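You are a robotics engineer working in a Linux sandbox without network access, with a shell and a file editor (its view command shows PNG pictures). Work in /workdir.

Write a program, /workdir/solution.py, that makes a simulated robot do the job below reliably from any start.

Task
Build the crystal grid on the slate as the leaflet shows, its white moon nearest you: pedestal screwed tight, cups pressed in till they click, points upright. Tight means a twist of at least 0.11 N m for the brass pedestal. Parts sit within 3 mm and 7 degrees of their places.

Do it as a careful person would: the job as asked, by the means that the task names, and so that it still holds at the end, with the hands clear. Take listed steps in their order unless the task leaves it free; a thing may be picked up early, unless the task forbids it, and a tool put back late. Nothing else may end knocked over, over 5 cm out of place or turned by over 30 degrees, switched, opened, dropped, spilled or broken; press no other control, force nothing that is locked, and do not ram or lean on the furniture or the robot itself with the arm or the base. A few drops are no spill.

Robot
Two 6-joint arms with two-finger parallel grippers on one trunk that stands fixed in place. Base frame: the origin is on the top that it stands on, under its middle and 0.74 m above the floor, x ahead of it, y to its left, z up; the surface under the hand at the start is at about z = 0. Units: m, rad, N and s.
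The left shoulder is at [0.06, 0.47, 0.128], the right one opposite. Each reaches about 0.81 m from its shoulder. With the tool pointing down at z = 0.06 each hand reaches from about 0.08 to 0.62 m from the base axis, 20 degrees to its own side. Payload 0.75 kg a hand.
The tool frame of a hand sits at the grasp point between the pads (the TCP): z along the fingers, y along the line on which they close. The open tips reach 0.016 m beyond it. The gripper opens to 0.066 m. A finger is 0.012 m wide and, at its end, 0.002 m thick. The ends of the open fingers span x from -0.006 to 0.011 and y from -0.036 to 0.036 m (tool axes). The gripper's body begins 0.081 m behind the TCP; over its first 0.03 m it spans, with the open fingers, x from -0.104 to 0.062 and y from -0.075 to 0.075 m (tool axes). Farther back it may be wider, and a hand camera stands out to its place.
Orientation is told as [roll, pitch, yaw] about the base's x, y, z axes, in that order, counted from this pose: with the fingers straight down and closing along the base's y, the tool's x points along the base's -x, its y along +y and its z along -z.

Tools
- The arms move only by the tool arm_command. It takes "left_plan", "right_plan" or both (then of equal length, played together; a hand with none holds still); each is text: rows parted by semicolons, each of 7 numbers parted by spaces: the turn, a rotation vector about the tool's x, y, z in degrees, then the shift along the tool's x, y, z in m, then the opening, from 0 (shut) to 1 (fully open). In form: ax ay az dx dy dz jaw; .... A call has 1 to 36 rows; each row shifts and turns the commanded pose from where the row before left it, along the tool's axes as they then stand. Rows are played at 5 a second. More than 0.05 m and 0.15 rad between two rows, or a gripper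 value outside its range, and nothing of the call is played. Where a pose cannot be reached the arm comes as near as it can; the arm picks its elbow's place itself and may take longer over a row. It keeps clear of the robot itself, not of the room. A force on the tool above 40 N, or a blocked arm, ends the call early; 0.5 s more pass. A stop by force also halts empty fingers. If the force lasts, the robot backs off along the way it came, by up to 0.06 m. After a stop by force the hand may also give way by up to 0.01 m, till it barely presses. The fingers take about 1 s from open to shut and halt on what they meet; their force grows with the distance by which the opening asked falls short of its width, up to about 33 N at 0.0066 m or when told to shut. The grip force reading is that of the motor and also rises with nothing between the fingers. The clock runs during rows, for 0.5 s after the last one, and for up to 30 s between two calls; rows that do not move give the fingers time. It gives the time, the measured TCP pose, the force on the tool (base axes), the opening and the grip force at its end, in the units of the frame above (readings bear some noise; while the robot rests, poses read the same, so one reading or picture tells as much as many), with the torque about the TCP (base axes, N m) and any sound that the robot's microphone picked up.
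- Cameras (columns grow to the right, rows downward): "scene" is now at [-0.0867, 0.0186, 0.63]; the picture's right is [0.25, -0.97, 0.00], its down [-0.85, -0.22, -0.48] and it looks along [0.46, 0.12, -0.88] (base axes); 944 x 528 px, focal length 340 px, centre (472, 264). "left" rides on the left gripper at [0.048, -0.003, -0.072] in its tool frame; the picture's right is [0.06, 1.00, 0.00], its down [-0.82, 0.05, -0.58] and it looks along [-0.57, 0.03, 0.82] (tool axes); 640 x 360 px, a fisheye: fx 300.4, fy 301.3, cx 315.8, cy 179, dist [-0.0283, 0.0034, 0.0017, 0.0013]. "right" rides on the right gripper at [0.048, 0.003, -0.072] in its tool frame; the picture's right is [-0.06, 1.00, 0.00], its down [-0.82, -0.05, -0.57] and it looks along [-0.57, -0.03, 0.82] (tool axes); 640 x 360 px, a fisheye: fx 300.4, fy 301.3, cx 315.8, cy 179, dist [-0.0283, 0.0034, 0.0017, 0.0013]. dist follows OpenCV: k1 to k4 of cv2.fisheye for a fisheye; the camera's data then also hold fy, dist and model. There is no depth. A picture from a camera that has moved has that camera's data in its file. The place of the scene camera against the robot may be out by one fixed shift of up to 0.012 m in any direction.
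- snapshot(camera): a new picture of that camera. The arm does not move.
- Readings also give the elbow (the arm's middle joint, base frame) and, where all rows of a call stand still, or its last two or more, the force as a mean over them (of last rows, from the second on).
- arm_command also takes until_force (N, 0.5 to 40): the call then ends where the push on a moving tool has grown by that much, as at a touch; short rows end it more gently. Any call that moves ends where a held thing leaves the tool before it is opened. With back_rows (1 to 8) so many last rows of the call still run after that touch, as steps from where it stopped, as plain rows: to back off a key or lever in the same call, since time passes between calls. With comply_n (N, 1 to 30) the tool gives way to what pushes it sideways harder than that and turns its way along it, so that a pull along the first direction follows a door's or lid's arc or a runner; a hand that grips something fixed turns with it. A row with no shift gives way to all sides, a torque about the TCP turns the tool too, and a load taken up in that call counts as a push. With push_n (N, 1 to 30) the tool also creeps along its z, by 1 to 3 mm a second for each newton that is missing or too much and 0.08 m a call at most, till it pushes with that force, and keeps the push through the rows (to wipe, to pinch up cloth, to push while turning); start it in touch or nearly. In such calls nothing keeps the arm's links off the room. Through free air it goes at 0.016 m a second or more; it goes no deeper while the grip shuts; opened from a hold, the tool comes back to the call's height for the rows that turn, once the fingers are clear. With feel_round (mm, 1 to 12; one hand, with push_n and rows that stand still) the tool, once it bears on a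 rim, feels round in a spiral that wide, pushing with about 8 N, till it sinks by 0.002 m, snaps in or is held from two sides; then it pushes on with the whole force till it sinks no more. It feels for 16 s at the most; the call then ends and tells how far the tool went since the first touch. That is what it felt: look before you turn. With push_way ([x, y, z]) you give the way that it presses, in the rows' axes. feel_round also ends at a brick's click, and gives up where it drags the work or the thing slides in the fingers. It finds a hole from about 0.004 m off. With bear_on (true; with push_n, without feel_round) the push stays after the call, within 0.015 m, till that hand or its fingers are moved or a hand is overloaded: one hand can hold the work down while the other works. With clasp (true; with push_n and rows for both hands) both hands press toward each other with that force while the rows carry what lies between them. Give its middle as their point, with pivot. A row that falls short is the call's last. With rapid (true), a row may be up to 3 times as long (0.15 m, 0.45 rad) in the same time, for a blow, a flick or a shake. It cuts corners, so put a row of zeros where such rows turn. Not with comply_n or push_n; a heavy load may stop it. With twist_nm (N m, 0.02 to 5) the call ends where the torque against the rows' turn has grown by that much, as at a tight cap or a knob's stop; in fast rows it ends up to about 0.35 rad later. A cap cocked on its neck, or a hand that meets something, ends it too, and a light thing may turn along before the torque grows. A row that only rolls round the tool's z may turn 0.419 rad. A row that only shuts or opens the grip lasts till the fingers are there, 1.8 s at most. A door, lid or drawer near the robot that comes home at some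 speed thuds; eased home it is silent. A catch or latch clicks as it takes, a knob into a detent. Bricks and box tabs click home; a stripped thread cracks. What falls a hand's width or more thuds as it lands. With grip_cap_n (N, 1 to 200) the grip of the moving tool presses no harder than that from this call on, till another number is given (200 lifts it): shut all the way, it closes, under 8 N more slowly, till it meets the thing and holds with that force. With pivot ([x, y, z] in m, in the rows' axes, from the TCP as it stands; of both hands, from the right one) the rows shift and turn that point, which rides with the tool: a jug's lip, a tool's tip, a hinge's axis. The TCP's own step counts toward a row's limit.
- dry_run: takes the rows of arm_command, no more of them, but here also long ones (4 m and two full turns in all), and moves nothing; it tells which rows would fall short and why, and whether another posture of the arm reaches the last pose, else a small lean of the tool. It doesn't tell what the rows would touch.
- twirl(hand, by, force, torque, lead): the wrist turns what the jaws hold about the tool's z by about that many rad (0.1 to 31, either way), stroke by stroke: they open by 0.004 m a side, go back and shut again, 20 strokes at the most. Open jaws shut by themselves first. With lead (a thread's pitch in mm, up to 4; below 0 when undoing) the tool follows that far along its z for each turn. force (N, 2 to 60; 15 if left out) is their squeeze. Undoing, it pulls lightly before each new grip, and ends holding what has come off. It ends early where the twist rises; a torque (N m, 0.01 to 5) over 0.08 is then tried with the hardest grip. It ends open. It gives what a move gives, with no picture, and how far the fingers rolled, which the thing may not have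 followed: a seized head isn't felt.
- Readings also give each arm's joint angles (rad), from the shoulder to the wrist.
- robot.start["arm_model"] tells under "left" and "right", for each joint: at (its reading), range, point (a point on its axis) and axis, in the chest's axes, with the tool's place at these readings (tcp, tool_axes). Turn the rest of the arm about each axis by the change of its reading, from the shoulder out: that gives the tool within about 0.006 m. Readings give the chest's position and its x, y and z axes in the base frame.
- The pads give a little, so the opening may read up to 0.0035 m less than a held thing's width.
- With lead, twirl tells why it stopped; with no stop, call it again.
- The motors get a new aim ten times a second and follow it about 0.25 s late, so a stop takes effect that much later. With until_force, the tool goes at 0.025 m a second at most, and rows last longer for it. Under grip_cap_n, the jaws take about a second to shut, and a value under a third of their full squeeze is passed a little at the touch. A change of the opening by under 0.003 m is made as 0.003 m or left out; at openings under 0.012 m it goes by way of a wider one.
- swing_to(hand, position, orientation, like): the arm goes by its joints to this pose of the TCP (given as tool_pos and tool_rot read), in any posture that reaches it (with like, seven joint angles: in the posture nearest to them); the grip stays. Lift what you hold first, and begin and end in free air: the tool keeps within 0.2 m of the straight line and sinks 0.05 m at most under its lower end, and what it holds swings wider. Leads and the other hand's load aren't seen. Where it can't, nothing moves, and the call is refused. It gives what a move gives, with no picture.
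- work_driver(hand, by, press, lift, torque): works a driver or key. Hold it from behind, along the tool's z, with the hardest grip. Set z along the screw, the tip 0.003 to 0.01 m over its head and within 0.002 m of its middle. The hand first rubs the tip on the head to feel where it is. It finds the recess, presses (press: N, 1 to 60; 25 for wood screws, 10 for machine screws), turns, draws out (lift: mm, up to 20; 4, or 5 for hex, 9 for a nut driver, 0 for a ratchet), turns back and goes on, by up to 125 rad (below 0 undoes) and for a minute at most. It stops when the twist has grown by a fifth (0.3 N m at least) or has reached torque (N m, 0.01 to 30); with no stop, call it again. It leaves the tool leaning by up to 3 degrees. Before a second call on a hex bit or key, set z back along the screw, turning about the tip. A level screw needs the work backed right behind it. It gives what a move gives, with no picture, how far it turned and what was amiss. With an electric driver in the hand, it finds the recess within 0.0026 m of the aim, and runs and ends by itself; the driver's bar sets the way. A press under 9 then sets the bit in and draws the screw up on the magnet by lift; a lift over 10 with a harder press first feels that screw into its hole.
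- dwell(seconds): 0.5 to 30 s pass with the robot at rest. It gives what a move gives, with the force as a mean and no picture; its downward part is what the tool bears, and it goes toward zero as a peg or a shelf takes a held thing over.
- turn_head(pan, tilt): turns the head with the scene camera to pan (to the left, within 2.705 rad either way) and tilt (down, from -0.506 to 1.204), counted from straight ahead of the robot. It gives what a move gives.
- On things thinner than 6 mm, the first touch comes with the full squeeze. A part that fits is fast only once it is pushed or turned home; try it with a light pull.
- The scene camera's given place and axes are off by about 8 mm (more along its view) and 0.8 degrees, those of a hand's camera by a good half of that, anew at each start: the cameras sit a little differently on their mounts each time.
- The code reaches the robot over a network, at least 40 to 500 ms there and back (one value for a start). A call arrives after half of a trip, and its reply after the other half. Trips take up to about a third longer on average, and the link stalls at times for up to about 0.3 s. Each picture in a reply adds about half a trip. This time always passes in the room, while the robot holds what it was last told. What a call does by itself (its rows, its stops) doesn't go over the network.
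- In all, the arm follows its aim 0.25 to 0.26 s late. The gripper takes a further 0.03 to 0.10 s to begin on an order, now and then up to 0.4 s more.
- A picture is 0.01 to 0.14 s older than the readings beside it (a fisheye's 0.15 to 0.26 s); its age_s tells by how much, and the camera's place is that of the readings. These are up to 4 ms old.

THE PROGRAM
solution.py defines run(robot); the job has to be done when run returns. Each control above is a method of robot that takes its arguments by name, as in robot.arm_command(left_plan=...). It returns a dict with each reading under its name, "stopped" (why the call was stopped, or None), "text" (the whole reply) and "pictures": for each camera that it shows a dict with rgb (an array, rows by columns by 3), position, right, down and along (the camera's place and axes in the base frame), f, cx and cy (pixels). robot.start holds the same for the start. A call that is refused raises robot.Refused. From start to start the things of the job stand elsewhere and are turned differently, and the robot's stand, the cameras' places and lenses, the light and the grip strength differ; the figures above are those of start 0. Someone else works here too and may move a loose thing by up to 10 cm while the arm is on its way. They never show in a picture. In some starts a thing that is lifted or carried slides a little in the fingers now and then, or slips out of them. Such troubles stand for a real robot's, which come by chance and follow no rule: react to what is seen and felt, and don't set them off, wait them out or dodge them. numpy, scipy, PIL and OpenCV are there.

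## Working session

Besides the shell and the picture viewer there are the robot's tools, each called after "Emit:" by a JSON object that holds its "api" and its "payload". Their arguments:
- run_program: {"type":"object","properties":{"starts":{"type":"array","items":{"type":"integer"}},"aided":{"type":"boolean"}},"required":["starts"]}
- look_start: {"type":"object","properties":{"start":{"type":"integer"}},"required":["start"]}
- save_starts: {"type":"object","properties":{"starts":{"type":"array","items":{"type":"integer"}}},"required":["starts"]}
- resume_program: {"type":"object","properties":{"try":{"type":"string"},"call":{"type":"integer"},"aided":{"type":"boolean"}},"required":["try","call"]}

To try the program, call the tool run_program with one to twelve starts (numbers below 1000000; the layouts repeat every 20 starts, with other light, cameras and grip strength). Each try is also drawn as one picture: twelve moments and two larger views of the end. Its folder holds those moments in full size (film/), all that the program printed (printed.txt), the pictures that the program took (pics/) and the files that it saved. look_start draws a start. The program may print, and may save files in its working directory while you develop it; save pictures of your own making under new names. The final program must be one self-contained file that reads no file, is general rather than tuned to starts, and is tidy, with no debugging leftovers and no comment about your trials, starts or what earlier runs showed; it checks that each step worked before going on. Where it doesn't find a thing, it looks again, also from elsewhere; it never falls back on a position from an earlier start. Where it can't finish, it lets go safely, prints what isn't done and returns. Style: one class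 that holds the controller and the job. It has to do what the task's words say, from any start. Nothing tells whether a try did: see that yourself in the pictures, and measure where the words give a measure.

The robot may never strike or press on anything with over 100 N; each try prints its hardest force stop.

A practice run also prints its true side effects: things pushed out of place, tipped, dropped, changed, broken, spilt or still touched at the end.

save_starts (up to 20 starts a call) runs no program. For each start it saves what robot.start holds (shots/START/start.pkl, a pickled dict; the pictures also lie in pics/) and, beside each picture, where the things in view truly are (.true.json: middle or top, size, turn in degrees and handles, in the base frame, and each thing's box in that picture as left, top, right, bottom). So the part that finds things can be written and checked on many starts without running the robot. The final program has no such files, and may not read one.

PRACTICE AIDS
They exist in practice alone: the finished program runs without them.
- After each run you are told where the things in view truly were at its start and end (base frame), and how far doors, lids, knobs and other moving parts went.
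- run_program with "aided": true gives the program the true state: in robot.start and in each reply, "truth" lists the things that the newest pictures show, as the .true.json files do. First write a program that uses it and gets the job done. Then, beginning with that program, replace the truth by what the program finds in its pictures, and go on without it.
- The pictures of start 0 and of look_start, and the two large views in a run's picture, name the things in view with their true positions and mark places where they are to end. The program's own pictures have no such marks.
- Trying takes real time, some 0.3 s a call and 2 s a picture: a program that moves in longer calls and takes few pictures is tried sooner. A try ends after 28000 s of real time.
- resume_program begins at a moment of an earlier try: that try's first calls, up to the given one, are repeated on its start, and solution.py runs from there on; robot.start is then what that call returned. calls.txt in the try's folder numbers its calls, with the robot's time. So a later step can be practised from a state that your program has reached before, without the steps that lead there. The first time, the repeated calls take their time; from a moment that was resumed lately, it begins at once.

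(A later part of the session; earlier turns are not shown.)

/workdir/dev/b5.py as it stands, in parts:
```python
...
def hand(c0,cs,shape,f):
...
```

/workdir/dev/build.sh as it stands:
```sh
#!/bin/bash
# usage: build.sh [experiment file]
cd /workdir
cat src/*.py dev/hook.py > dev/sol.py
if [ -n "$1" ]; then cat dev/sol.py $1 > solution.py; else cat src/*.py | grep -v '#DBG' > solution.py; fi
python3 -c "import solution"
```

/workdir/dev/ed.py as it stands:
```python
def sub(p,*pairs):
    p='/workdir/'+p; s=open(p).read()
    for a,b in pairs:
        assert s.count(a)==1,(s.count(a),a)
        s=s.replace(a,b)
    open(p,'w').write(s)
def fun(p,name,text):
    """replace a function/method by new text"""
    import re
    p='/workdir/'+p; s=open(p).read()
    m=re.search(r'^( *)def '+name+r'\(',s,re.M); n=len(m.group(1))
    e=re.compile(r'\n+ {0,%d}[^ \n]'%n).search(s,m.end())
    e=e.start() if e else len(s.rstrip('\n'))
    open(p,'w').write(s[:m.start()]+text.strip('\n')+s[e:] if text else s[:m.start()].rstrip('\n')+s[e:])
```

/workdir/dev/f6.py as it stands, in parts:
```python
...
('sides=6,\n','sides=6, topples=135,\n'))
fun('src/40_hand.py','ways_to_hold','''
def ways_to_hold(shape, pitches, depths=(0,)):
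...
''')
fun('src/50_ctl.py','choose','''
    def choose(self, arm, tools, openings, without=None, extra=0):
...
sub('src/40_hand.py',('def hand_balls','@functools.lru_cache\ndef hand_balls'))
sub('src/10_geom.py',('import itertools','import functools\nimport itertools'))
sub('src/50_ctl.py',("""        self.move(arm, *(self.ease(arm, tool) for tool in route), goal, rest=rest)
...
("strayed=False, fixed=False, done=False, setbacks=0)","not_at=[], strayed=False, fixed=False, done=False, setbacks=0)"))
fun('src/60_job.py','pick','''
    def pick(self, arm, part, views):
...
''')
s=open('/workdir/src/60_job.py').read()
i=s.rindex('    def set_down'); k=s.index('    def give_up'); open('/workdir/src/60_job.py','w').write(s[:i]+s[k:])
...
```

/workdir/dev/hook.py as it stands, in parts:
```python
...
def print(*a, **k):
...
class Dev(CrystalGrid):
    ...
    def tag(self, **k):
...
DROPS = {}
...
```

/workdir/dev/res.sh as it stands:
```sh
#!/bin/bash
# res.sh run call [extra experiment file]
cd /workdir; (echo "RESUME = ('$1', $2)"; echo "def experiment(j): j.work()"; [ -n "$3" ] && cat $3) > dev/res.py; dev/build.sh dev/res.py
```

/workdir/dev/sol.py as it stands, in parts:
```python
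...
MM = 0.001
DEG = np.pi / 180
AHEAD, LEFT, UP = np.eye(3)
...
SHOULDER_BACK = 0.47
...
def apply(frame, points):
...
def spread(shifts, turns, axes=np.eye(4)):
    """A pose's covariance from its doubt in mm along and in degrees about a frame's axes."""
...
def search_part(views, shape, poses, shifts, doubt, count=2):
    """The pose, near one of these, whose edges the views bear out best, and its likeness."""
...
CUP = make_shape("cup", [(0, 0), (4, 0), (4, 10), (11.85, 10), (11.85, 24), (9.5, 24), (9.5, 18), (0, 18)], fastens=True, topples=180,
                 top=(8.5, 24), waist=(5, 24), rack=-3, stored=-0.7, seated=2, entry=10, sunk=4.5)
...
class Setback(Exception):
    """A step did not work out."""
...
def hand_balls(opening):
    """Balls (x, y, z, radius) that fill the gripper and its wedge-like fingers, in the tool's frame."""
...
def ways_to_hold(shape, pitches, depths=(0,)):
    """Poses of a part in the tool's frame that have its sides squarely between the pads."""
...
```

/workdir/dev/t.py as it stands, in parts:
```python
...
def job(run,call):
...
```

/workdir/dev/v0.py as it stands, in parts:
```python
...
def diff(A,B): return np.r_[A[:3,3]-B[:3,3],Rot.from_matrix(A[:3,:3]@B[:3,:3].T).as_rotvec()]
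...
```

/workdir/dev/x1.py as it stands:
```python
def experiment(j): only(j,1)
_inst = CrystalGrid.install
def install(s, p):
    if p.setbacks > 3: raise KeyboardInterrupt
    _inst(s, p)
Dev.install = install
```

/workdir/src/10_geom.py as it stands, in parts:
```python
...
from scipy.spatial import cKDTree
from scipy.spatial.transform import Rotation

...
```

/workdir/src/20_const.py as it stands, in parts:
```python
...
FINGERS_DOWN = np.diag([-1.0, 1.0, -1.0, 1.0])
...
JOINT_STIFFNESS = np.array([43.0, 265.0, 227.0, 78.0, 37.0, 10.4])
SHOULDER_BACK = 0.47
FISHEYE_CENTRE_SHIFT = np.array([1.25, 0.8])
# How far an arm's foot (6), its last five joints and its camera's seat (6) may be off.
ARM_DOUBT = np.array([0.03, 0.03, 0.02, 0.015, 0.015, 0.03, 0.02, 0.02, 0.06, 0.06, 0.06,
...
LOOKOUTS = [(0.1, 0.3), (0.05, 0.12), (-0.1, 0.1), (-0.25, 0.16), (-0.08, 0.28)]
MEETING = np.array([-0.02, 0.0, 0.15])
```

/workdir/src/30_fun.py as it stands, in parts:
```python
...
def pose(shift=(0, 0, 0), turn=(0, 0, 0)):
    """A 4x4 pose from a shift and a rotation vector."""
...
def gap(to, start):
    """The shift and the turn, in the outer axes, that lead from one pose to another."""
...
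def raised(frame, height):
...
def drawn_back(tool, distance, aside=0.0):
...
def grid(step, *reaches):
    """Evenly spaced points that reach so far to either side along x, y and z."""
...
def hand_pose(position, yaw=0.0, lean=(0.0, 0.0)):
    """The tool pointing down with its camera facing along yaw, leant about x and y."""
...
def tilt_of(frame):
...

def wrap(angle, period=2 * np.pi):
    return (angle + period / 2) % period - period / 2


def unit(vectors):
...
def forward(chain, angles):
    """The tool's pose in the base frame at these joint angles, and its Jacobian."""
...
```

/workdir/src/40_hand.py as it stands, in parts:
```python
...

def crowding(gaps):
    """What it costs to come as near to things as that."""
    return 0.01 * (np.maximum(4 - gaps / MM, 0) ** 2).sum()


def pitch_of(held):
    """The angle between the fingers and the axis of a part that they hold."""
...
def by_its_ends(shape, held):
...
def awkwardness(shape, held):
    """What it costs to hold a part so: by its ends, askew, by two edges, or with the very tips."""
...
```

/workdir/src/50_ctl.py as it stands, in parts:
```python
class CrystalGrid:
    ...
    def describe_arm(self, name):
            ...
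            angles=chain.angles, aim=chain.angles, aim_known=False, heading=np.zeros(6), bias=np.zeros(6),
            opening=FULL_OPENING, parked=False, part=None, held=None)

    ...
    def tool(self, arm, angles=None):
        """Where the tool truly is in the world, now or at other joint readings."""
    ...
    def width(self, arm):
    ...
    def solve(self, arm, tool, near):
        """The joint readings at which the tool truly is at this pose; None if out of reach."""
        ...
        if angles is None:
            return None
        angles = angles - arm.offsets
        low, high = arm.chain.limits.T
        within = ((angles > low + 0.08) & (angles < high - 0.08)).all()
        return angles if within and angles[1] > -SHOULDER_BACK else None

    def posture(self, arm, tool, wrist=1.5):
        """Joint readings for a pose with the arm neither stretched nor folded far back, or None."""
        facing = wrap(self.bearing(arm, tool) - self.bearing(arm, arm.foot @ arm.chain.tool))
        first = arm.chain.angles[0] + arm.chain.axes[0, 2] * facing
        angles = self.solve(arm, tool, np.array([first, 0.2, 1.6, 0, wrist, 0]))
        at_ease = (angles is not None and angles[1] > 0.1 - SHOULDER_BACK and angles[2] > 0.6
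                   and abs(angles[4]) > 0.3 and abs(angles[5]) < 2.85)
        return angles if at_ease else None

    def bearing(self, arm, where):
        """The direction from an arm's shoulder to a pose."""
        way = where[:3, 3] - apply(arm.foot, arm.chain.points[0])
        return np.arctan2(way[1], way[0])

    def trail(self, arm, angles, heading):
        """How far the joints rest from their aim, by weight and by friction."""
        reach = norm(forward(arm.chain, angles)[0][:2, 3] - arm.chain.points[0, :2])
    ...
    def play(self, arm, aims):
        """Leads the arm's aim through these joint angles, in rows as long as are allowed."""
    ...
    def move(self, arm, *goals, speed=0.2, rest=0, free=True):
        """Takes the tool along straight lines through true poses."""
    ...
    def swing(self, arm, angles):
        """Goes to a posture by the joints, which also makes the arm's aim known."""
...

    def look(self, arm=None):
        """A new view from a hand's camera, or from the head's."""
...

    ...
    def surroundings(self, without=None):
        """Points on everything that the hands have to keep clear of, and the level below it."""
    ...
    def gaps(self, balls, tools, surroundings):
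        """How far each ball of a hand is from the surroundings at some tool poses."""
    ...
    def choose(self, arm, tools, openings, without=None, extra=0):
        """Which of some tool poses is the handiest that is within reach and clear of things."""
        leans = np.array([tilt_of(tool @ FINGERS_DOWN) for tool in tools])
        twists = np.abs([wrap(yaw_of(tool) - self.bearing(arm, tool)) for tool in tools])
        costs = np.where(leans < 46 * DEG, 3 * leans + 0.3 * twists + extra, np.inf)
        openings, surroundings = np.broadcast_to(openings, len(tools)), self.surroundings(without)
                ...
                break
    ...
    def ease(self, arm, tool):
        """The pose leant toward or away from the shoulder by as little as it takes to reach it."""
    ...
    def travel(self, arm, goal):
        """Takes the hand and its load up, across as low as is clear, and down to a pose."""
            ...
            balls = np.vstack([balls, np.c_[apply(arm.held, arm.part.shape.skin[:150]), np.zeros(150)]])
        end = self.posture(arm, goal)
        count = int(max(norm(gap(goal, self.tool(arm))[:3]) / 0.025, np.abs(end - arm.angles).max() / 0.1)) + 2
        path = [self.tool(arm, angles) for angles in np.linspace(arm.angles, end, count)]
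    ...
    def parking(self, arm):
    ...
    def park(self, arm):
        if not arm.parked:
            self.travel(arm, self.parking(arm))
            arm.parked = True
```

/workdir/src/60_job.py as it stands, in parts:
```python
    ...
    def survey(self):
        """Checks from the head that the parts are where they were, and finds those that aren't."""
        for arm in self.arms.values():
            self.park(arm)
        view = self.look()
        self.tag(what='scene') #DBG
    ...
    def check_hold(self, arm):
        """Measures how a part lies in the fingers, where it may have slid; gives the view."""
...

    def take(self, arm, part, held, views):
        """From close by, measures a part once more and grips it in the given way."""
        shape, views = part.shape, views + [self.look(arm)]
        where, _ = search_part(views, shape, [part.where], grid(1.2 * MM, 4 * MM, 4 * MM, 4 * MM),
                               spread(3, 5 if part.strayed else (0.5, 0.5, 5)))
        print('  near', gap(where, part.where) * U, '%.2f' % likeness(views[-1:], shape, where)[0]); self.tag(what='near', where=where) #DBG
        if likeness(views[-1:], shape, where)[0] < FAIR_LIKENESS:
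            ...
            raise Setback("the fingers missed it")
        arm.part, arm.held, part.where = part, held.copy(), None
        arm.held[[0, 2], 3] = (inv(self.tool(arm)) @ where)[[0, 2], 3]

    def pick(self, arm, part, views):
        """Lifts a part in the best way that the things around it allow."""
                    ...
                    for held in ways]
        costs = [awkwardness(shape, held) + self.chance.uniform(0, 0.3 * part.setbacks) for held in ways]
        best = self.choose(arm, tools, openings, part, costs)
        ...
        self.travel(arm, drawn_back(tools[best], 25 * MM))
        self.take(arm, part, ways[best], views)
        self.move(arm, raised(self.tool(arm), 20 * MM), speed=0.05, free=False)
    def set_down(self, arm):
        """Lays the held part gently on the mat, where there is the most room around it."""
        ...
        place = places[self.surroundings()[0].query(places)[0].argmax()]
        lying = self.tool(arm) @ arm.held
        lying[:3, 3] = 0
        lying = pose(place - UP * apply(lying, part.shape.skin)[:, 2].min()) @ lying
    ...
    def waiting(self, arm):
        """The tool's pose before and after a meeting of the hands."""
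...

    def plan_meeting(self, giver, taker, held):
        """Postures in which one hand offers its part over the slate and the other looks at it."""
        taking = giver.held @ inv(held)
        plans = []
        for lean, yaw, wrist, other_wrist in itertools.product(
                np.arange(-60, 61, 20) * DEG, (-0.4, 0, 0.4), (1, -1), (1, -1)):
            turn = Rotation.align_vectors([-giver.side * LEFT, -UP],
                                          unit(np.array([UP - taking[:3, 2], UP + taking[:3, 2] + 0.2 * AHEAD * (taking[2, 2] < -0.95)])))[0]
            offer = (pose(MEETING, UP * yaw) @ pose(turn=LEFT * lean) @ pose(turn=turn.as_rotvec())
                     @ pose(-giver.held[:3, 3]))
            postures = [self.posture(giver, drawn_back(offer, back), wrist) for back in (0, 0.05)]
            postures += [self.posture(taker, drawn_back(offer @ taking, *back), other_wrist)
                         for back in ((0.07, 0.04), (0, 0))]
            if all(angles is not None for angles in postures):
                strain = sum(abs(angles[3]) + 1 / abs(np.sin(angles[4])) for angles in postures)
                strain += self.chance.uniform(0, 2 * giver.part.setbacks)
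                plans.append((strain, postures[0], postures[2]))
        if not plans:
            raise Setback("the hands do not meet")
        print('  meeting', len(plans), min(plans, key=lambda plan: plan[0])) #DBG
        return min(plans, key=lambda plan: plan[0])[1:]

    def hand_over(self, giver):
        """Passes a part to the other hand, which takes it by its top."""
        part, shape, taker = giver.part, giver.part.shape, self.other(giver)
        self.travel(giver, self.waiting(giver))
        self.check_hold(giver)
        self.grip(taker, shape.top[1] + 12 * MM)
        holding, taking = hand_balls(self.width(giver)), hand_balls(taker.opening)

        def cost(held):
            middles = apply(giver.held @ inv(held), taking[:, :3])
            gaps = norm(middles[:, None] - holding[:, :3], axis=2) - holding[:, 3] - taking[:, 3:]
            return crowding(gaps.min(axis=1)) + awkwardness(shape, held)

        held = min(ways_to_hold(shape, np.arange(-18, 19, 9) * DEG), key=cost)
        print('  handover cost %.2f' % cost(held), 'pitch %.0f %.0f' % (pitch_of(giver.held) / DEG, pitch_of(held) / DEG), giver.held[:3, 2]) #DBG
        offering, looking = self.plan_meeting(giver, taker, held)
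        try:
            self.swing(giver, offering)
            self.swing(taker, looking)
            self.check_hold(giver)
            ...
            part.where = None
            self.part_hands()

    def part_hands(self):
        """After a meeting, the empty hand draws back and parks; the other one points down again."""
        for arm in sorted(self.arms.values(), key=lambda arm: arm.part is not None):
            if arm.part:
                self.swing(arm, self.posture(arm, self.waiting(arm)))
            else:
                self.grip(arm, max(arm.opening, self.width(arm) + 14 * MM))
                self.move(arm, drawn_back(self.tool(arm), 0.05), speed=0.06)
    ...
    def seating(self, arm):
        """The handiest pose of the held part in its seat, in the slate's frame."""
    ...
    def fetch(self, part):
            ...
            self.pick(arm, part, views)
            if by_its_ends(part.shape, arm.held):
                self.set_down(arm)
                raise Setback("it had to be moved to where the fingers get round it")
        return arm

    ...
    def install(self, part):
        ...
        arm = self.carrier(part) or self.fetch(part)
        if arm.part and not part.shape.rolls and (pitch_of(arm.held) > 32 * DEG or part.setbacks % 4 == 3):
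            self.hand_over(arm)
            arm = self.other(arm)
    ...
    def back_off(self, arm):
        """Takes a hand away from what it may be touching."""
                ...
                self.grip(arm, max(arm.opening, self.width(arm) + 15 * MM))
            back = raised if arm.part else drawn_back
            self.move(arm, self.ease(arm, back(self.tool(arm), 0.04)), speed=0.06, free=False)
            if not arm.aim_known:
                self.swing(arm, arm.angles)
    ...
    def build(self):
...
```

```bash
cd /workdir && cut -c1-300 runs/021_start3/dbg.txt
```

```text
[ 1.17  0.03  1.54  0.08  1.55 -0.02]
no [ 1.1  0.2  2.3 -0.5 -1.   0.1] [-0.03 -0.    0.14] swing_to was refused: it found no way there; nothing moved
no [ 1.1  0.2  2.3 -0.5 -1.   2.5] [-0.03 -0.    0.13] swing_to was refused: it found no way there; nothing moved
no [ 1.1  0.2  2.3  0.  -1.   1.5] [0.05 0.01 0.15] swing_to was refused: it found no way there; nothing moved
ok [ 1.1  0.2  2.3  0.  -0.6  0. ] [ 1.11  0.18  2.28  0.01 -0.57  0.  ] [0.05 0.02 0.08]
no [ 1.1  0.1  2.   0.  -0.3  0. ] [ 0.08 -0.03  0.19] swing_to was refused: it found no way there; nothing moved
ok [1.1 0.1 1.7 0.  0.3 0. ] [ 1.11  0.09  1.69 -0.01  0.31  0.01] [ 0.08 -0.03  0.23]
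no [ 1.1 -0.1  2.3 -0.5 -1.   0.1] [-0.05  0.02  0.27] swing_to was refused: it found no way there; nothing moved
no [ 0.6  0.2  2.3 -0.5 -1.   0.1] [0.18 0.11 0.14] swing_to was refused: it found no way there; nothing moved
play [1.1, 0.0, 1.9, 0, 0.4, 0] [ 1.11  0.03  1.9  -0.    0.41  0.  ]
play [1.1, 0.0, 2.1, 0, -0.4, 0] [ 1.1   0.02  2.11 -0.01 -0.39  0.  ]
play [1.1, 0.2, 2.3, 0, -0.8, 0] [ 1.1   0.21  2.3  -0.01 -0.79  0.01]
play [1.1, 0.2, 2.3, -0.5, -1.0, 0.1] [ 1.1   0.21  2.31 -0.49 -1.    0.09]
play [1.1, 0.2, 2.3, -0.5, -1.0, 2.5] [ 1.1   0.22  2.31 -0.5  -0.99  2.49]
no swing_to was refused: it found no way there; nothing moved
```

```bash
cd /workdir/dev && cat > f8.py <<'E'
from ed import *
sub('src/20_const.py',('0.0, 0.15])','0.0, 0.18])'))
sub('src/50_ctl.py',('''    def look(self''','''    def sweep(self, arm, end):
        """Goes to a posture with the TCP on a straight line, however far the wrist has to bend."""
        start, aims = arm.angles, []
        count = int(np.abs(end - start).max() / 0.08) + 5
        line = np.linspace(forward(arm.chain, start)[0][:3, 3], forward(arm.chain, end)[0][:3, 3], count)
        for angles, position in zip(np.linspace(start, end, count), line):
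            # The forearm keeps still while the wrist passes through straight.
            angles[3] *= np.interp(abs(angles[4]), (0.2, max(min(abs(start[4]), abs(end[4])), 0.3)), (0, 1))
            for _ in range(6):
                reached, jacobian = forward(arm.chain, angles)
                angles[:3] += np.clip(np.linalg.solve(jacobian[:3, :3], position - reached[:3, 3]), -0.2, 0.2)
            aims.append(angles - self.trail(arm, angles, 0))
        self.play(arm, aims[1:] + aims[-1:] * 2)
        print('  sweep', end * 10, (arm.angles - end) * 1e3, np.abs(np.diff(aims, axis=0)).max(axis=0) * 100) #DBG

    def look(self'''),
('''        end = self.posture(arm, goal)
''','''        if arm.angles[4] < 0.3 or lean_of(self.tool(arm)) > MOST_LEAN + 3 * DEG:
            self.sweep(arm, self.posture(arm, self.ease(arm, raised(goal, MEETING[2] - goal[2, 3]))))
        end = self.posture(arm, goal)
'''),('tilt_of(tool @ FINGERS_DOWN) for','lean_of(tool) for'),('leans < 46 * DEG','leans < MOST_LEAN'))
sub('src/20_const.py',('SHOULDER_BACK = 0.47\n','SHOULDER_BACK = 0.47\nMOST_LEAN = 46 * DEG\n'))
sub('src/30_fun.py',('def wrap(','def lean_of(tool):\n    return tilt_of(tool @ FINGERS_DOWN)\n\n\ndef wrap('))
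fun('src/60_job.py','waiting','')
fun('src/60_job.py','part_hands','')
fun('src/60_job.py','plan_meeting','''
    def plan_meeting(self, giver, taker, held):
        """Postures in which one hand offers its part over the slate and the other looks at it."""
        taking = giver.held @ inv(held)
        facing, plans = taking[:3, 2], []
        between = UP + facing + 0.2 * AHEAD * (facing[2] < -0.95)
        level = Rotation.align_vectors([-giver.side * LEFT, -UP], unit(np.array([UP - facing, between])))[0]
        for lean, roll, yaw in itertools.product((-0.7, 0, 0.7), (-0.3, 0, 0.3), (-0.4, 0, 0.4)):
            offer = (pose(MEETING, UP * yaw) @ pose(turn=(roll, lean, 0)) @ pose(turn=level.as_rotvec())
                     @ pose(-giver.held[:3, 3]))
            if max(lean_of(offer), lean_of(offer @ taking)) > 100 * DEG:
                continue
            for wrist, other_wrist in itertools.product((1, -1), repeat=2):
                postures = [self.posture(giver, offer, wrist),
                            self.posture(taker, drawn_back(offer @ taking, 0.07, 0.04), other_wrist),
                            self.posture(taker, offer @ taking, other_wrist)]
                if all(angles is not None for angles in postures):
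                    strain = sum(abs(angles[3]) + 1 / abs(np.sin(angles[4])) for angles in postures)
                    strain += 2 * norm(postures[1] - postures[2]) + self.chance.uniform(0, giver.part.setbacks)
                    plans.append((strain, *postures[:2]))
        if not plans:
            raise Setback("the hands do not meet")
        print('  meeting', len(plans), min(plans, key=lambda plan: plan[0])) #DBG
        return min(plans, key=lambda plan: plan[0])[1:]
''')
s=open('/workdir/src/60_job.py').read(); i=s.index("        try:\n            self.swing(giver"); k=s.index("self.part_hands()\n")+len("self.part_hands()\n")
open('/workdir/src/60_job.py','w').write(s[:i]+'''        self.sweep(giver, offering)
        self.sweep(taker, looking)
        self.check_hold(giver)
        view = self.look(taker)
        shifts = grid(1.2 * MM, 12 * MM, 12 * MM, 0) @ view.tool[:3, :3].T
        where, score = search_part([view], shape, [self.tool(giver) @ giver.held], shifts,
                                   spread((3, 3, 1), 3, view.tool))
        print('  offered', gap(where, self.tool(giver) @ giver.held) * U, '%.2f' % score); self.tag(what='offered', where=where, expected=self.tool(giver) @ giver.held) #DBG
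        self.move(taker, drawn_back(where @ inv(held), 30 * MM), speed=0.1, rest=2)
        self.take(taker, part, where, held, [view])
        self.look(giver); self.tag(what='both') #DBG
        giver.part = None
        self.back_off(giver)
        self.park(giver)
'''+s[k:])
sub('src/60_job.py',("self.waiting(giver))","hand_pose(MEETING + LEFT * giver.side * 0.12, self.bearing(giver, pose(MEETING))))"),
("def take(self, arm, part, held, views)","def take(self, arm, part, where, held, views)"),
("        where, _ = search_part(views, shape, [part.where], grid(1.2","        w0 = where #DBG\n        where, _ = search_part(views, shape, [where], grid(1.2"),
("print('  near', gap(where, part.where)","print('  near', gap(where, w0)"),
("self.take(arm, part, ways[best], views)","self.take(arm, part, part.where, ways[best], views)"),
("""            back = raised if arm.part else drawn_back
            self.move(arm, self.ease(arm, back(self.tool(arm), 0.04)), speed=0.06, free=False)
""","""            goal = (raised if arm.part else drawn_back)(self.tool(arm), 0.05)
            if lean_of(goal) < MOST_LEAN:
                goal = self.ease(arm, goal)
            self.move(arm, goal, speed=0.06, free=False)
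"""),
("""        for arm in self.arms.values():
            self.back_off(arm)
        if not any""","""        for arm in sorted(self.arms.values(), key=lambda arm: arm.part is not None):
            self.back_off(arm)
            if not arm.part:
                self.park(arm)
        if not any"""))
E
python3 f8.py; cd ..; dev/res.sh 020_start3 224 dev/x1.py
```

```text
(no output)
```

Emit:
{"api": "resume_program", "payload": {"try": "020_start3", "call": 224}}

```text
start 3: the program ran to its end; ended at 322 s after 19 calls; force stops 0; side effects: grid cup2 is still touched; picture: runs/022_start3/film.png
truly, at the start (base frame, m): amethyst ball middle [0.323, -0.23, 0.036], turned 90.0 degrees; red stone ball middle [0.176, -0.265, 0.03], turned 90.0 degrees; milky quartz point middle [0.118, 0.34, 0.039], turned 98.0 degrees; orange stone ball middle [0.176, 0.265, 0.03], turned 90.0 degrees; pink calcite point middle [0.183, 0.34, 0.039], turned 115.0 degrees; yellow stone ball middle [0.108, -0.265, 0.03], turned 90.0 degrees; milky quartz point middle [0.248, 0.34, 0.039], turned 132.0 degrees; green stone ball middle [0.108, 0.265, 0.03], turned 90.0 degrees; pink calcite point middle [0.118, -0.34, 0.039], turned 149.0 degrees; teal stone ball middle [0.244, -0.265, 0.03], turned 90.0 degrees; milky quartz point middle [0.183, -0.34, 0.039], turned 166.0 degrees; blue stone ball middle [0.244, 0.265, 0.03], turned 90.0 degrees; pink calcite point middle [0.248, -0.34, 0.039], turned -177.0 degrees; brass pedestal middle [0.323, 0.23, 0.037], turned 90.0 degrees; brass cup middle [0.118, 0.195, 0.025], turned 90.0 degrees; brass cup middle [0.178, 0.195, 0.025], turned 90.0 degrees
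truly, at the end (base frame, m): amethyst ball middle [0.323, -0.23, 0.036], turned 90.0 degrees; red stone ball middle [0.176, -0.265, 0.03], turned 90.0 degrees; milky quartz point middle [0.118, 0.34, 0.039], turned 98.0 degrees; orange stone ball middle [0.176, 0.265, 0.03], turned 90.0 degrees; pink calcite point middle [0.183, 0.34, 0.039], turned 115.0 degrees; yellow stone ball middle [0.108, -0.265, 0.03], turned 90.0 degrees; milky quartz point middle [0.248, 0.34, 0.039], turned 132.0 degrees; green stone ball middle [0.108, 0.265, 0.03], turned 90.0 degrees; pink calcite point middle [0.118, -0.34, 0.039], turned 149.0 degrees; teal stone ball middle [0.244, -0.265, 0.03], turned 90.0 degrees; milky quartz point middle [0.183, -0.34, 0.039], turned 166.0 degrees; blue stone ball middle [0.244, 0.265, 0.03], turned 90.0 degrees; pink calcite point middle [0.248, -0.34, 0.039], turned -177.0 degrees; brass pedestal middle [0.218, -0.001, 0.053], turned 45.0 degrees; brass cup middle [0.118, 0.195, 0.025], turned 90.0 degrees; brass cup middle [0.178, 0.195, 0.025], turned 90.0 degrees
Not done: brass cup, brass cup, brass cup, brass c
```

```bash
cd /workdir && cut -c1-200 runs/022_start3/dbg.txt | head -60
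```

```text
== brass cup 224
  held [-1.4  0.  -6. ] -> [-0.2 -0.1 -0.3 -0.1  1.6  0. ] 0.49 | [-0.3 -0.1 -0.1 -0.1  1.6  0. ] 0.49 w 22.4 
  handover cost 0.00 pitch 178 0 [0. 0. 1.]
  meeting 28 (np.float64(6.450756384218437), array([ 0.9,  0.2,  2.1, -1.1, -1.2,  0.1]), array([ 1.6, -0.2,  2.5,  0.5, -0.9,  0.3]))
  sweep [  8.8   2.3  20.7 -11.3 -12.3   1.4] [  8.6 -15.    8.2   3.2   5.8  -3.7] [ 3.5  4.9  7.4 11.1  7.3  0.4]
  [230] arm_command ['the right upper arm leant on something, up to 46 N', 'hardest press of base, trunk or arm so far: 45 N', 'stops so far: 1', 'stopped in row 14 (right hand): the arm was blocked (
The brass cup: stopped in row 14 (right hand): the arm was blocked (upper arm on something outside); the commanded pose is now the measured one.
== brass cup 230
  [231] arm_command ['the right upper arm leant on something, up to 35 N', 'hardest press of base, trunk or arm so far: 45 N', 'stops so far: 1']
The brass cup: the right arm does not reach there.
== brass cup 231
  [232] arm_command ['hardest press of base, trunk or arm so far: 45 N', 'stops so far: 1']
The brass cup: the right arm does not reach there.
== brass cup 232
  [233] arm_command ['hardest press of base, trunk or arm so far: 45 N', 'stops so far: 1']
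The brass cup: the right arm does not reach there.
== brass cup 233
  [234] arm_command ['hardest press of base, trunk or arm so far: 45 N', 'stops so far: 1']
The brass cup: the right arm does not reach there.
== brass cup 234
  [235] arm_command ['hardest press of base, trunk or arm so far: 45 N', 'stops so far: 1']
The brass cup: the right arm does not reach there.
== brass cup 235
  [236] arm_command ['hardest press of base, trunk or arm so far: 45 N', 'stops so far: 1']
The brass cup: the right arm does not reach there.
== brass cup 236
  [237] arm_command ['hardest press of base, trunk or arm so far: 45 N', 'stops so far: 1']
The brass cup: the right arm does not reach there.
== brass cup 237
  [238] arm_command ['the right upper arm leant on something, up to 4 N', 'hardest press of base, trunk or arm so far: 45 N', 'stops so far: 1']
The brass cup: the right arm does not reach there.
  [239] arm_command ['the right upper arm leant on something, up to 5 N', 'hardest press of base, trunk or arm so far: 45 N', 'stops so far: 1']
  [240] arm_command ['hardest press of base, trunk or arm so far: 45 N', 'stops so far: 1']
Clearing the right hand: the right arm does not reach there.
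Clearing the left hand: the left hand does not get there.
  [241] arm_command ['the right upper arm leant on something, up to 7 N', 'hardest press of base, trunk or arm so far: 45 N', 'stops so far: 1']
  [242] arm_command ['the right upper arm leant on something, up to 5 N', 'hardest press of base, trunk or arm so far: 45 N', 'stops so far: 1']
  sweep [ 3.7 -1.9 18.5  0.8 14.6  4.5] [  4.  -24.6  19.9   2.4  -2.8   0.1] [ 5.5  5.8  9.7 12.2  7.3  0.4]
  [243] arm_command ['the right upper arm leant on something, up to 4 N', 'hardest press of base, trunk or arm so far: 45 N', 'stops so far: 1']
Clearing the right hand: the right arm does not reach there.
Not done: brass cup, brass cup, brass cup, brass cup, brass cup, brass cup, pink point, white point, pink point, white point, pink point, white point, yellow ball, orange ball, red ball, blue ball, te
```

```bash
cd /workdir/dev && cat > f9.py <<'E'
from ed import *
fun('src/50_ctl.py','sweep','''
    def sweep(self, arm, end):
        """Goes to a posture with the TCP near a straight line, however far the wrist has to bend."""
        start, aims = arm.angles, []
        count = int(np.abs(end - start).max() / 0.08) + 5
        line = np.linspace(*(forward(arm.chain, angles)[0][:3, 3] for angles in (start, end)), count)
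        bent = max(min(abs(start[4]), abs(end[4])), 0.3)
        for angles, position in zip(np.linspace(start, end, count), line):
            # The forearm keeps still while the wrist passes through straight.
            angles[3] *= np.interp(abs(angles[4]), (0.2, bent), (0, 1))
            farthest_back = min(angles[1], 0.2 - SHOULDER_BACK)
            for _ in range(6):
                reached, jacobian = forward(arm.chain, angles)
                angles[:2] += np.linalg.solve(jacobian[:3, :3], position - reached[:3, 3])[:2]
                angles[1] = max(angles[1], farthest_back)
                reached, jacobian = forward(arm.chain, angles)
                angles[2] += (position[2] - reached[2, 3]) / jacobian[2, 2]
            aims.append(angles - self.trail(arm, angles, 0))
        self.play(arm, aims[1:] + aims[-1:] * 2)
        print('  sweep', end * 10, (arm.angles - end) * 1e3, np.abs(np.diff(aims, axis=0)).max(axis=0) * 100) #DBG
''')
sub('src/60_job.py',("""                            self.posture(taker, offer @ taking, other_wrist)]""","""                            self.posture(taker, offer @ taking, other_wrist),
                            self.posture(giver, drawn_back(offer, 0.05), wrist)]"""),
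("""        lying = self.tool(arm) @ arm.held
""","""        lying = FINGERS_DOWN @ arm.held
"""),
("""            self.move(arm, goal, speed=0.06, free=False)
""","""            if self.solve(arm, goal, arm.angles) is not None:
                self.move(arm, goal, speed=0.06, free=False)
"""))
E
python3 f9.py; cd ..; dev/res.sh 020_start3 224 dev/x1.py; cd dev; cat > f10.py <<'E'
from t import *
j=job('020_start3',227); g,t=j.arms['left'],j.arms['right']; sol.print=lambda *a:None
p=g.part; S=j.surroundings()
def sim(arm,q0,q1,other,qo):
    out=[]; j.play=lambda a,aims:out.extend(aims); arm.angles=q0; j.sweep(arm,q1)
    Q=np.array([q+j.trail(arm,q,0) for q in out]); T=[j.tool(arm,q) for q in Q]; b=hand_balls(0.036); o=apply(j.tool(other,qo),b[:,:3])
    d=min((norm(apply(x,b[:,:3])[:,None]-o,axis=2)-b[:,3]-b[:,3:]).min() for x in T)
    return 'sh %.2f el %.2f step %.2f room %3.0f hand %3.0f'%(Q[:,1].min(),Q[:,2].min(),np.abs(np.diff(Q,axis=0)).max(),j.gaps(b,T,S).min()/MM,d/MM)
for g,t in ((g,t),(t,g)):
  g.part=p; t.part=None
  for pitch in (0,60,90,-90,120,-120,150,180):
    for roll in (90,-90):
        g.held=ways_to_hold(CUP,[pitch*DEG])[0]; held=ways_to_hold(CUP,[0])[roll//15]
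        try: a,b=j.plan_meeting(g,t,held)
        except Setback as e: print(pitch,roll,e); continue
        q0=j.posture(g,j.ease(g,hand_pose(MEETING+LEFT*g.side*0.12,j.bearing(g,pose(MEETING))))); pk=j.posture(t,j.parking(t))
        qt=j.solve(t,j.tool(g,a)@g.held@inv(held),b); qb=j.solve(g,drawn_back(j.tool(g,a),0.05),a)
        print(pitch,roll,'|',sim(g,q0,a,t,pk),'|',sim(t,pk,b,g,a),'|',sim(g,qb,j.posture(g,j.parking(g)),t,qt))
  break
E
python3 f10.py
```

```text
0 90 | sh 0.05 el 1.25 step 0.07 room 180 hand 215 | sh -0.20 el 1.07 step 0.07 room   2 hand -36 | sh -0.19 el 1.19 step 0.09 room   0 hand -37
0 -90 | sh 0.04 el 1.27 step 0.07 room 180 hand 241 | sh -0.21 el 1.19 step 0.09 room -18 hand -36 | sh -0.19 el 1.19 step 0.07 room  15 hand -37
60 90 | sh 0.03 el 1.58 step 0.06 room 180 hand 254 | sh -0.22 el 1.52 step 0.07 room 193 hand  13 | sh -0.25 el 1.59 step 0.08 room 193 hand  11
60 -90 | sh 0.07 el 1.23 step 0.05 room 181 hand 213 | sh -0.25 el 1.54 step 0.06 room 197 hand -28 | sh -0.19 el 1.18 step 0.08 room 193 hand   2
90 90 | sh 0.04 el 1.60 step 0.06 room 175 hand 254 | sh -0.19 el 1.75 step 0.07 room 133 hand  61 | sh -0.22 el 1.68 step 0.06 room 193 hand  33
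90 -90 | sh 0.04 el 1.54 step 0.05 room 180 hand 247 | sh -0.27 el 1.80 step 0.07 room 194 hand   8 | sh -0.24 el 1.54 step 0.08 room 193 hand  26
-90 90 | sh 0.03 el 1.60 step 0.07 room 146 hand 286 | sh -0.23 el 1.24 step 0.07 room 196 hand  12 | sh -0.23 el 1.81 step 0.06 room 171 hand  33
-90 -90 | sh 0.03 el 1.60 step 0.07 room 146 hand 286 | sh -0.27 el 1.67 step 0.07 room 194 hand  61 | sh -0.23 el 1.81 step 0.06 room 171 hand  33
120 90 | sh -0.23 el 1.64 step 0.07 room 117 hand 305 | sh -0.19 el 1.47 step 0.07 room 192 hand  60 | sh -0.27 el 1.81 step 0.07 room 127 hand  30
120 -90 | sh -0.23 el 1.64 step 0.07 room 117 hand 305 | sh -0.18 el 0.98 step 0.10 room 195 hand  61 | sh -0.27 el 1.81 step 0.07 room 127 hand  30
-120 90 | sh -0.23 el 1.64 step 0.07 room  84 hand 305 | sh -0.18 el 0.98 step 0.10 room 195 hand  58 | sh -0.27 el 1.81 step 0.07 room  96 hand  29
-120 -90 | sh -0.23 el 1.64 step 0.07 room  84 hand 305 | sh -0.19 el 1.47 step 0.07 room 192 hand  60 | sh -0.27 el 1.81 step 0.07 room  96 hand  29
150 90 | sh -0.25 el 1.64 step 0.07 room  95 hand 305 | sh -0.20 el 1.82 step 0.07 room 164 hand  61 | sh -0.27 el 1.81 step 0.07 room  95 hand  35
150 -90 | sh -0.25 el 1.64 step 0.07 room  95 hand 305 | sh -0.19 el 1.44 step 0.06 room 188 hand  60 | sh -0.27 el 1.81 step 0.07 room  95 hand  35
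180 90 | sh -0.24 el 1.64 step 0.07 room 100 hand 308 | sh -0.27 el 1.87 step 0.07 room  68 hand  61 | sh -0.27 el 1.81 step 0.07 room 103 hand  46
180 -90 | sh -0.24 el 1.64 step 0.07 room 100 hand 301 | sh -0.27 el 1.87 step 0.10 room 129 hand  54 | sh -0.27 el 1.81 step 0.07 room 104 hand  47/workdir/dev/sol.py:1105: UserWarning: Optimal rotation is not uniquely or poorly defined for the given sets of vectors.
  level = Rotation.align_vectors([-giver.side * LEFT, -UP], unit(np.array([UP - facing, between])))[0]
```

```bash
cd /workdir/dev && cat > f11.py <<'E'
from ed import *
fun('src/50_ctl.py','sweep','''
    def sweep(self, arm, end):
        aims = [angles - self.trail(arm, angles, 0) for angles in level_path(arm.chain, arm.angles, end)]
        self.play(arm, aims[1:] + aims[-1:] * 2)
        print('  sweep', end * 10, (arm.angles - end) * 1e3, np.abs(np.diff(aims, axis=0)).max(axis=0) * 100) #DBG
''')
sub('src/30_fun.py',('''    return None


# ---------------------------------------------------------------- cameras''','''    return None


def level_path(chain, start, end):
    """Postures that keep the TCP near a straight line, however far the wrist has to bend."""
    count = int(np.abs(end - start).max() / 0.08) + 5
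    path = np.linspace(start, end, count)
    line = np.linspace(*(forward(chain, angles)[0][:3, 3] for angles in (start, end)), count)
    # The forearm keeps still while the wrist passes through straight.
    path[:, 3] *= np.interp(abs(path[:, 4]), (0.2, max(min(abs(start[4]), abs(end[4])), 0.3)), (0, 1))
    for angles, position in zip(path, line):
        farthest_back = min(angles[1], 0.2 - SHOULDER_BACK)
        for _ in range(6):
            reached, jacobian = forward(chain, angles)
            angles[:2] += np.linalg.solve(jacobian[:3, :3], position - reached[:3, 3])[:2]
            angles[1] = max(angles[1], farthest_back)
            reached, jacobian = forward(chain, angles)
            angles[2] += (position[2] - reached[2, 3]) / jacobian[2, 2]
    return path


# ---------------------------------------------------------------- cameras'''))
sub('src/40_hand.py',('''def crowding''','''def gaps_between_hands(tool, opening, other_tool, other_opening):
    """How far each ball of one hand is from the other hand."""
    balls, others = hand_balls(opening), hand_balls(other_opening)
    distances = cdist(apply(tool, balls[:, :3]), apply(other_tool, others[:, :3]))
    return (distances - others[:, 3]).min(axis=1) - balls[:, 3]


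def crowding'''))
sub('src/10_geom.py',('from scipy.spatial.transform','from scipy.spatial.distance import cdist\nfrom scipy.spatial.transform'))
sub('src/60_job.py',('''                    plans.append((strain, *postures[:2]))
        if not plans:
            raise Setback("the hands do not meet")
        print('  meeting', len(plans), min(plans, key=lambda plan: plan[0])) #DBG
        return min(plans, key=lambda plan: plan[0])[1:]
''','''                    plans.append((strain, postures))
        for _, (offering, looking, gripping, leaving) in sorted(plans, key=lambda plan: plan[0]):
            print('  meeting', len(plans), '%.1f' % _, offering, looking) #DBG
            if self.way_is_free(taker, looking, offering) and self.way_is_free(giver, leaving, gripping):
                return offering, looking
        raise Setback("the hands do not meet")

    def way_is_free(self, arm, angles, other_angles):
        """Whether a hand gets from a posture to its parking place well clear of the other one."""
        other = self.tool(self.other(arm), other_angles)
        return all(gaps_between_hands(self.tool(arm, step), 0.04, other, 0.04).min() > 15 * MM
                   for step in level_path(arm.chain, angles, self.posture(arm, self.parking(arm))))
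'''),
('''        holding, taking = hand_balls(self.width(giver)), hand_balls(taker.opening)
''',''),
('''            middles = apply(giver.held @ inv(held), taking[:, :3])
            gaps = norm(middles[:, None] - holding[:, :3], axis=2) - holding[:, 3] - taking[:, 3:]
            return crowding(gaps.min(axis=1)) + awkwardness(shape, held)
''','''            gaps = gaps_between_hands(inv(held), taker.opening, inv(giver.held), self.width(giver))
            return crowding(gaps) + awkwardness(shape, held)
'''),
('''        if arm.part and not part.shape.rolls and (pitch_of(arm.held) > 32 * DEG or part.setbacks % 4 == 3):
''','''        arm.tries += 1
        if arm.part and (arm.tries > 3 or by_its_ends(part.shape, arm.held)):
            self.set_down(arm)
            raise Setback("it needs a new grip")
        if arm.part and not part.shape.rolls and pitch_of(arm.held) > 55 * DEG:
'''),
('''            if by_its_ends(part.shape, arm.held):
                self.set_down(arm)
                raise Setback("it had to be moved to where the fingers get round it")
''',''),
("arm.part, arm.held, part.where = part, held.copy(), None","arm.part, arm.held, arm.tries, part.where = part, held.copy(), 0, None"))
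sub('src/50_ctl.py',("part=None, held=None)","part=None, held=None, tries=0)"),
('''        if not arm.parked:
            self.travel(arm, self.parking(arm))
            arm.parked = True''','''        if not arm.parked and self.tool(arm)[2, 3] > MEETING[2] - 0.03:
            self.sweep(arm, self.posture(arm, self.parking(arm)))
        elif not arm.parked:
            self.travel(arm, self.parking(arm))
        arm.parked = True'''))
E
python3 f11.py; cd ..; dev/res.sh 020_start3 224 dev/x1.py; cd dev; sed -i 's/(0,60,90/(60,75,-75,90/' f10.py; python3 f10.py | head -10
```

```text
60 90 the hands do not meet
60 -90 the hands do not meet
75 90 the hands do not meet
75 -90 the hands do not meet
-75 90 the hands do not meet
-75 -90 the hands do not meet
90 90 | sh 0.04 el 1.60 step 0.06 room 175 hand 254 | sh -0.19 el 1.75 step 0.07 room 133 hand  61 | sh -0.22 el 1.68 step 0.06 room 193 hand  33
90 -90 the hands do not meet
-90 90 the hands do not meet
-90 -90 | sh 0.03 el 1.60 step 0.07 room 146 hand 286 | sh -0.27 el 1.67 step 0.07 room 194 hand  61 | sh -0.23 el 1.81 step 0.06 room 171 hand  33
```

Emit:
{"api": "resume_program", "payload": {"try": "020_start3", "call": 224}}

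```text
start 3: the program ran to its end; ended at 327 s after 19 calls; force stops 0; side effects: grid cup2 is still touched; picture: runs/023_start3/film.png
truly, at the start (base frame, m): amethyst ball middle [0.323, -0.23, 0.036], turned 90.0 degrees; red stone ball middle [0.176, -0.265, 0.03], turned 90.0 degrees; milky quartz point middle [0.118, 0.34, 0.039], turned 98.0 degrees; orange stone ball middle [0.176, 0.265, 0.03], turned 90.0 degrees; pink calcite point middle [0.183, 0.34, 0.039], turned 115.0 degrees; yellow stone ball middle [0.108, -0.265, 0.03], turned 90.0 degrees; milky quartz point middle [0.248, 0.34, 0.039], turned 132.0 degrees; green stone ball middle [0.108, 0.265, 0.03], turned 90.0 degrees; pink calcite point middle [0.118, -0.34, 0.039], turned 149.0 degrees; teal stone ball middle [0.244, -0.265, 0.03], turned 90.0 degrees; milky quartz point middle [0.183, -0.34, 0.039], turned 166.0 degrees; blue stone ball middle [0.244, 0.265, 0.03], turned 90.0 degrees; pink calcite point middle [0.248, -0.34, 0.039], turned -177.0 degrees; brass pedestal middle [0.323, 0.23, 0.037], turned 90.0 degrees; brass cup middle [0.118, 0.195, 0.025], turned 90.0 degrees; brass cup middle [0.178, 0.195, 0.025], turned 90.0 degrees
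truly, at the end (base frame, m): amethyst ball middle [0.323, -0.23, 0.036], turned 90.0 degrees; red stone ball middle [0.176, -0.265, 0.03], turned 90.0 degrees; milky quartz point middle [0.118, 0.34, 0.039], turned 98.0 degrees; orange stone ball middle [0.176, 0.265, 0.03], turned 90.0 degrees; pink calcite point middle [0.183, 0.34, 0.039], turned 115.0 degrees; yellow stone ball middle [0.108, -0.265, 0.03], turned 90.0 degrees; milky quartz point middle [0.248, 0.34, 0.039], turned 132.0 degrees; green stone ball middle [0.108, 0.265, 0.03], turned 90.0 degrees; pink calcite point middle [0.118, -0.34, 0.039], turned 149.0 degrees; teal stone ball middle [0.244, -0.265, 0.03], turned 90.0 degrees; milky quartz point middle [0.183, -0.34, 0.039], turned 166.0 degrees; blue stone ball middle [0.244, 0.265, 0.03], turned 90.0 degrees; pink calcite point middle [0.248, -0.34, 0.039], turned -177.0 degrees; brass pedestal middle [0.218, -0.001, 0.053], turned 45.0 degrees; brass cup middle [0.118, 0.195, 0.025], turned 90.0 degrees; brass cup middle [0.178, 0.195, 0.025], turned 90.0 degrees
 "solution.py", line 1539, in install
    if p.setbacks > 3: raise KeyboardInterrupt
                       ^^^^^^^^^^^^^^^^^^^^^^^
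KeyboardInterrupt
```

```bash
cd /workdir && cut -c1-170 runs/023_start3/dbg.txt | head -36
```

```text
== brass cup 224
  held [-1.4  0.  -6. ] -> [-0.1 -0.  -0.4 -0.1  1.5  0. ] 0.48 | [-0.2 -0.  -0.3 -0.   1.5  0. ] 0.49 w 22.4 
  handover cost 0.00 pitch 178 0 [0. 0. 1.]
  meeting 28 8.7 [ 1.1  0.1  2.3 -0.5 -0.9  1.2] [ 0.9 -0.2  2.5 -0.9 -1.   2.6]
  sweep [10.7  0.8 22.9 -5.3 -9.3 11.9] [ 10.5 -14.6   3.4  -1.5   7.1  -2.8] [2.7 3.5 3.8 6.8 7.1 3.6]
  sweep [ 9.2 -1.5 24.5 -9.2 -9.7 26.4] [  0.5 -12.7   5.9  -6.8   8.6  -0.5] [ 4.7  5.2  5.3 10.9  7.3  6.5]
  held [-1.2 -0.  -5.5] -> [ 0.   0.1 -0.1  0.   0.6 -0. ] 0.51 | [-0.1  0.1  0.1  0.   0.6 -0. ] 0.52 w 22.4 
  offered [-0.7 -0.1  0.2 -1.7  0.   0.4] 0.55
  near [-0.  -1.8  0.7  0.4  0.  -0.1] 0.52
 235   310s at grasp [ 0.2 -0.2 -0.8  0.   0.1  0.2] F [-0.9, -4.8, 1.4] -0.06 w 36.0 0.1
 236   312s gripped [ 0.7 -0.2 -0.3  0.2  0.1 -0. ] F [-0.1, -4.6, -0.1] 0.1 w 22.0 33.1
  sweep [ 3.7 -1.9 18.1  0.8 15.   4.5] [  4.7 -13.1  12.2   2.8  -5.2   7.2] [4.2 4.8 4.5 7.3 7.1 2.2]
The brass cup: the right hand does not get there.
== brass cup 241
== brass cup 242
The brass cup: the right hand does not get there.
== brass cup 242
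== brass cup 243
The brass cup: the right hand does not get there.
== brass cup 243
== brass cup 243
Traceback (most recent call last):
  File "solution.py", line 1504, in run
    try: experiment(job)
         ~~~~~~~~~~^^^^^
  File "solution.py", line 1536, in experiment
    def experiment(j): only(j,1)
                       ~~~~^^^^^
  File "solution.py", line 1533, in only
    j.work()
    ~~~~~~^^
  File "solution.py", line 1436, in work
    self.install(part)
    ~~~~~~~~~~~~^^^^^^
  File "solution.py", line 1539, in install
    if p.setbacks > 3: raise KeyboardInterrupt
```

```bash
cd /workdir/dev && cat > f12.py <<'E'
from ed import *
sub('src/60_job.py',('''    def pick(self''','''    def hold_costs(self, arm, part, ways):
        """What each way to hold a part costs; a seat that is far off takes a leaning hand."""
        over_seat = raised(self.slate @ part.seat, 0.07)
        lean = lean_of(self.ease(arm, hand_pose(over_seat[:3, 3], self.bearing(arm, over_seat))))
        costs = np.array([awkwardness(part.shape, held) for held in ways])
        if lean > DEG and not part.shape.rolls:
            costs += [30 * max(1.2 * lean + held[0, 2], 0) * (pitch_of(held) < MOST_PITCH) for held in ways]
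        return costs + self.chance.uniform(0, 0.3 * part.setbacks, len(ways))

    def pick(self'''),
("[awkwardness(shape, held) + self.chance.uniform(0, 0.3 * part.setbacks) for held in ways]","self.hold_costs(arm, part, ways)"),
("pitch_of(arm.held) > 55 * DEG","pitch_of(arm.held) > MOST_PITCH"),
('''        raise Setback("the hands do not meet")
''','''        return None
'''),
('''
        def cost(held):
            gaps = gaps_between_hands(inv(held), taker.opening, inv(giver.held), self.width(giver))
            return crowding(gaps) + awkwardness(shape, held)

        held = min(ways_to_hold(shape, np.arange(-18, 19, 9) * DEG), key=cost)
        print('  handover cost %.2f' % cost(held), 'pitch %.0f %.0f' % (pitch_of(giver.held) / DEG, pitch_of(held) / DEG), giver.held[:3, 2]) #DBG
        offering, looking = self.plan_meeting(giver, taker, held)
        self.sweep(giver, offering)
        self.sweep(taker, looking)
''','''        ways = ways_to_hold(shape, np.arange(-28, 29, 7) * DEG)
        costs = self.hold_costs(taker, part, ways)
        costs += [crowding(gaps_between_hands(inv(held), taker.opening, inv(giver.held), self.width(giver)))
                  for held in ways]
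        for index in np.argsort(costs)[:8]:
            held = ways[index]
            print('  handover cost %.2f' % costs[index], 'pitch %.0f %.0f' % (pitch_of(giver.held) / DEG, pitch_of(held) / DEG), giver.held[:3, 2]) #DBG
            if meeting := self.plan_meeting(giver, taker, held):
                break
        else:
            raise Setback("the hands do not meet")
        for arm, angles in zip((giver, taker), meeting):
            self.sweep(arm, angles)
'''))
sub('src/20_const.py',('MOST_LEAN = 46 * DEG\n','MOST_LEAN = 46 * DEG\nMOST_PITCH = 55 * DEG\n'))
E
python3 f12.py; cd ..; cat > dev/x2.py <<'E'
def experiment(j):
    rng = np.random.default_rng(int(abs(j.readings['left_tool_pos'][0]) * 1e4) + int(j.readings['pictures']['scene']['rgb'].sum()))
    for p in j.parts:
        if rng.random() < dict(cup=0.45, point=0.3, pedestal=0.4, ball=0.12, amethyst=0.4)[p.shape.name]: DROPS.setdefault(p.name, []).append(rng.uniform(0.1, 0.8))
    j.build()
E
dev/build.sh dev/x2.py; cd dev; cat > f13.py <<'E'
from t import *
for call,rng in ((301,range(1,7)),(431,range(7,13))):
  j=job('017_start0',call); sol.print=lambda *a:print(*a,end='')
  for i in rng:
    p=j.parts[i]; a=j.arms['left' if p.seat[1,3]<0 else 'right']; w=p.where; p.where=None
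    ways=ways_to_hold(p.shape,np.arange(-28,29,7)*DEG); a.part=p; a.held=ways[j.hold_costs(a,p,ways).argmin()]; j.readings[a.name+'_width']=0.02
    print(p.name,p.seat[:2,3]/MM,a.name,round(pitch_of(a.held)/DEG),end='')
    try: j.seating(a)
    except Setback as e: print(e,end='')
    print(); p.where=w
E
python3 f13.py
```

```text
brass cup [93.5 54. ] right 7  choose 0.39 of 0.39 lean 7 yaw -4
brass cup [  0. 108.] right 14  choose 0.74 of 0.74 lean 14 yaw 1
brass cup [-93.5  54. ] right 0  choose 0.04 of 0.04 lean 0 yaw -7
brass cup [-93.5 -54. ] left 0  choose 0.04 of 0.04 lean 0 yaw 7
brass cup [  -0. -108.] left 14  choose 0.74 of 0.74 lean 14 yaw -1
brass cup [ 93.5 -54. ] left 7  choose 0.39 of 0.39 lean 7 yaw 4
pink point [62.  0.] right 0  choose 0.02 of 0.03 lean 0 yaw -4
white point [31.  53.7] right 0  choose 0.18 of 0.18 lean 0 yaw -9
pink point [-31.   53.7] right 0  choose 0.08 of 0.09 lean 0 yaw -16
white point [-62.   0.] right 0  choose 0.09 of 0.10 lean 0 yaw -18
pink point [-31.  -53.7] left 0  choose 0.08 of 0.09 lean 0 yaw 16
white point [ 31.  -53.7] left 0  choose 0.05 of 0.05 lean 0 yaw 9
```

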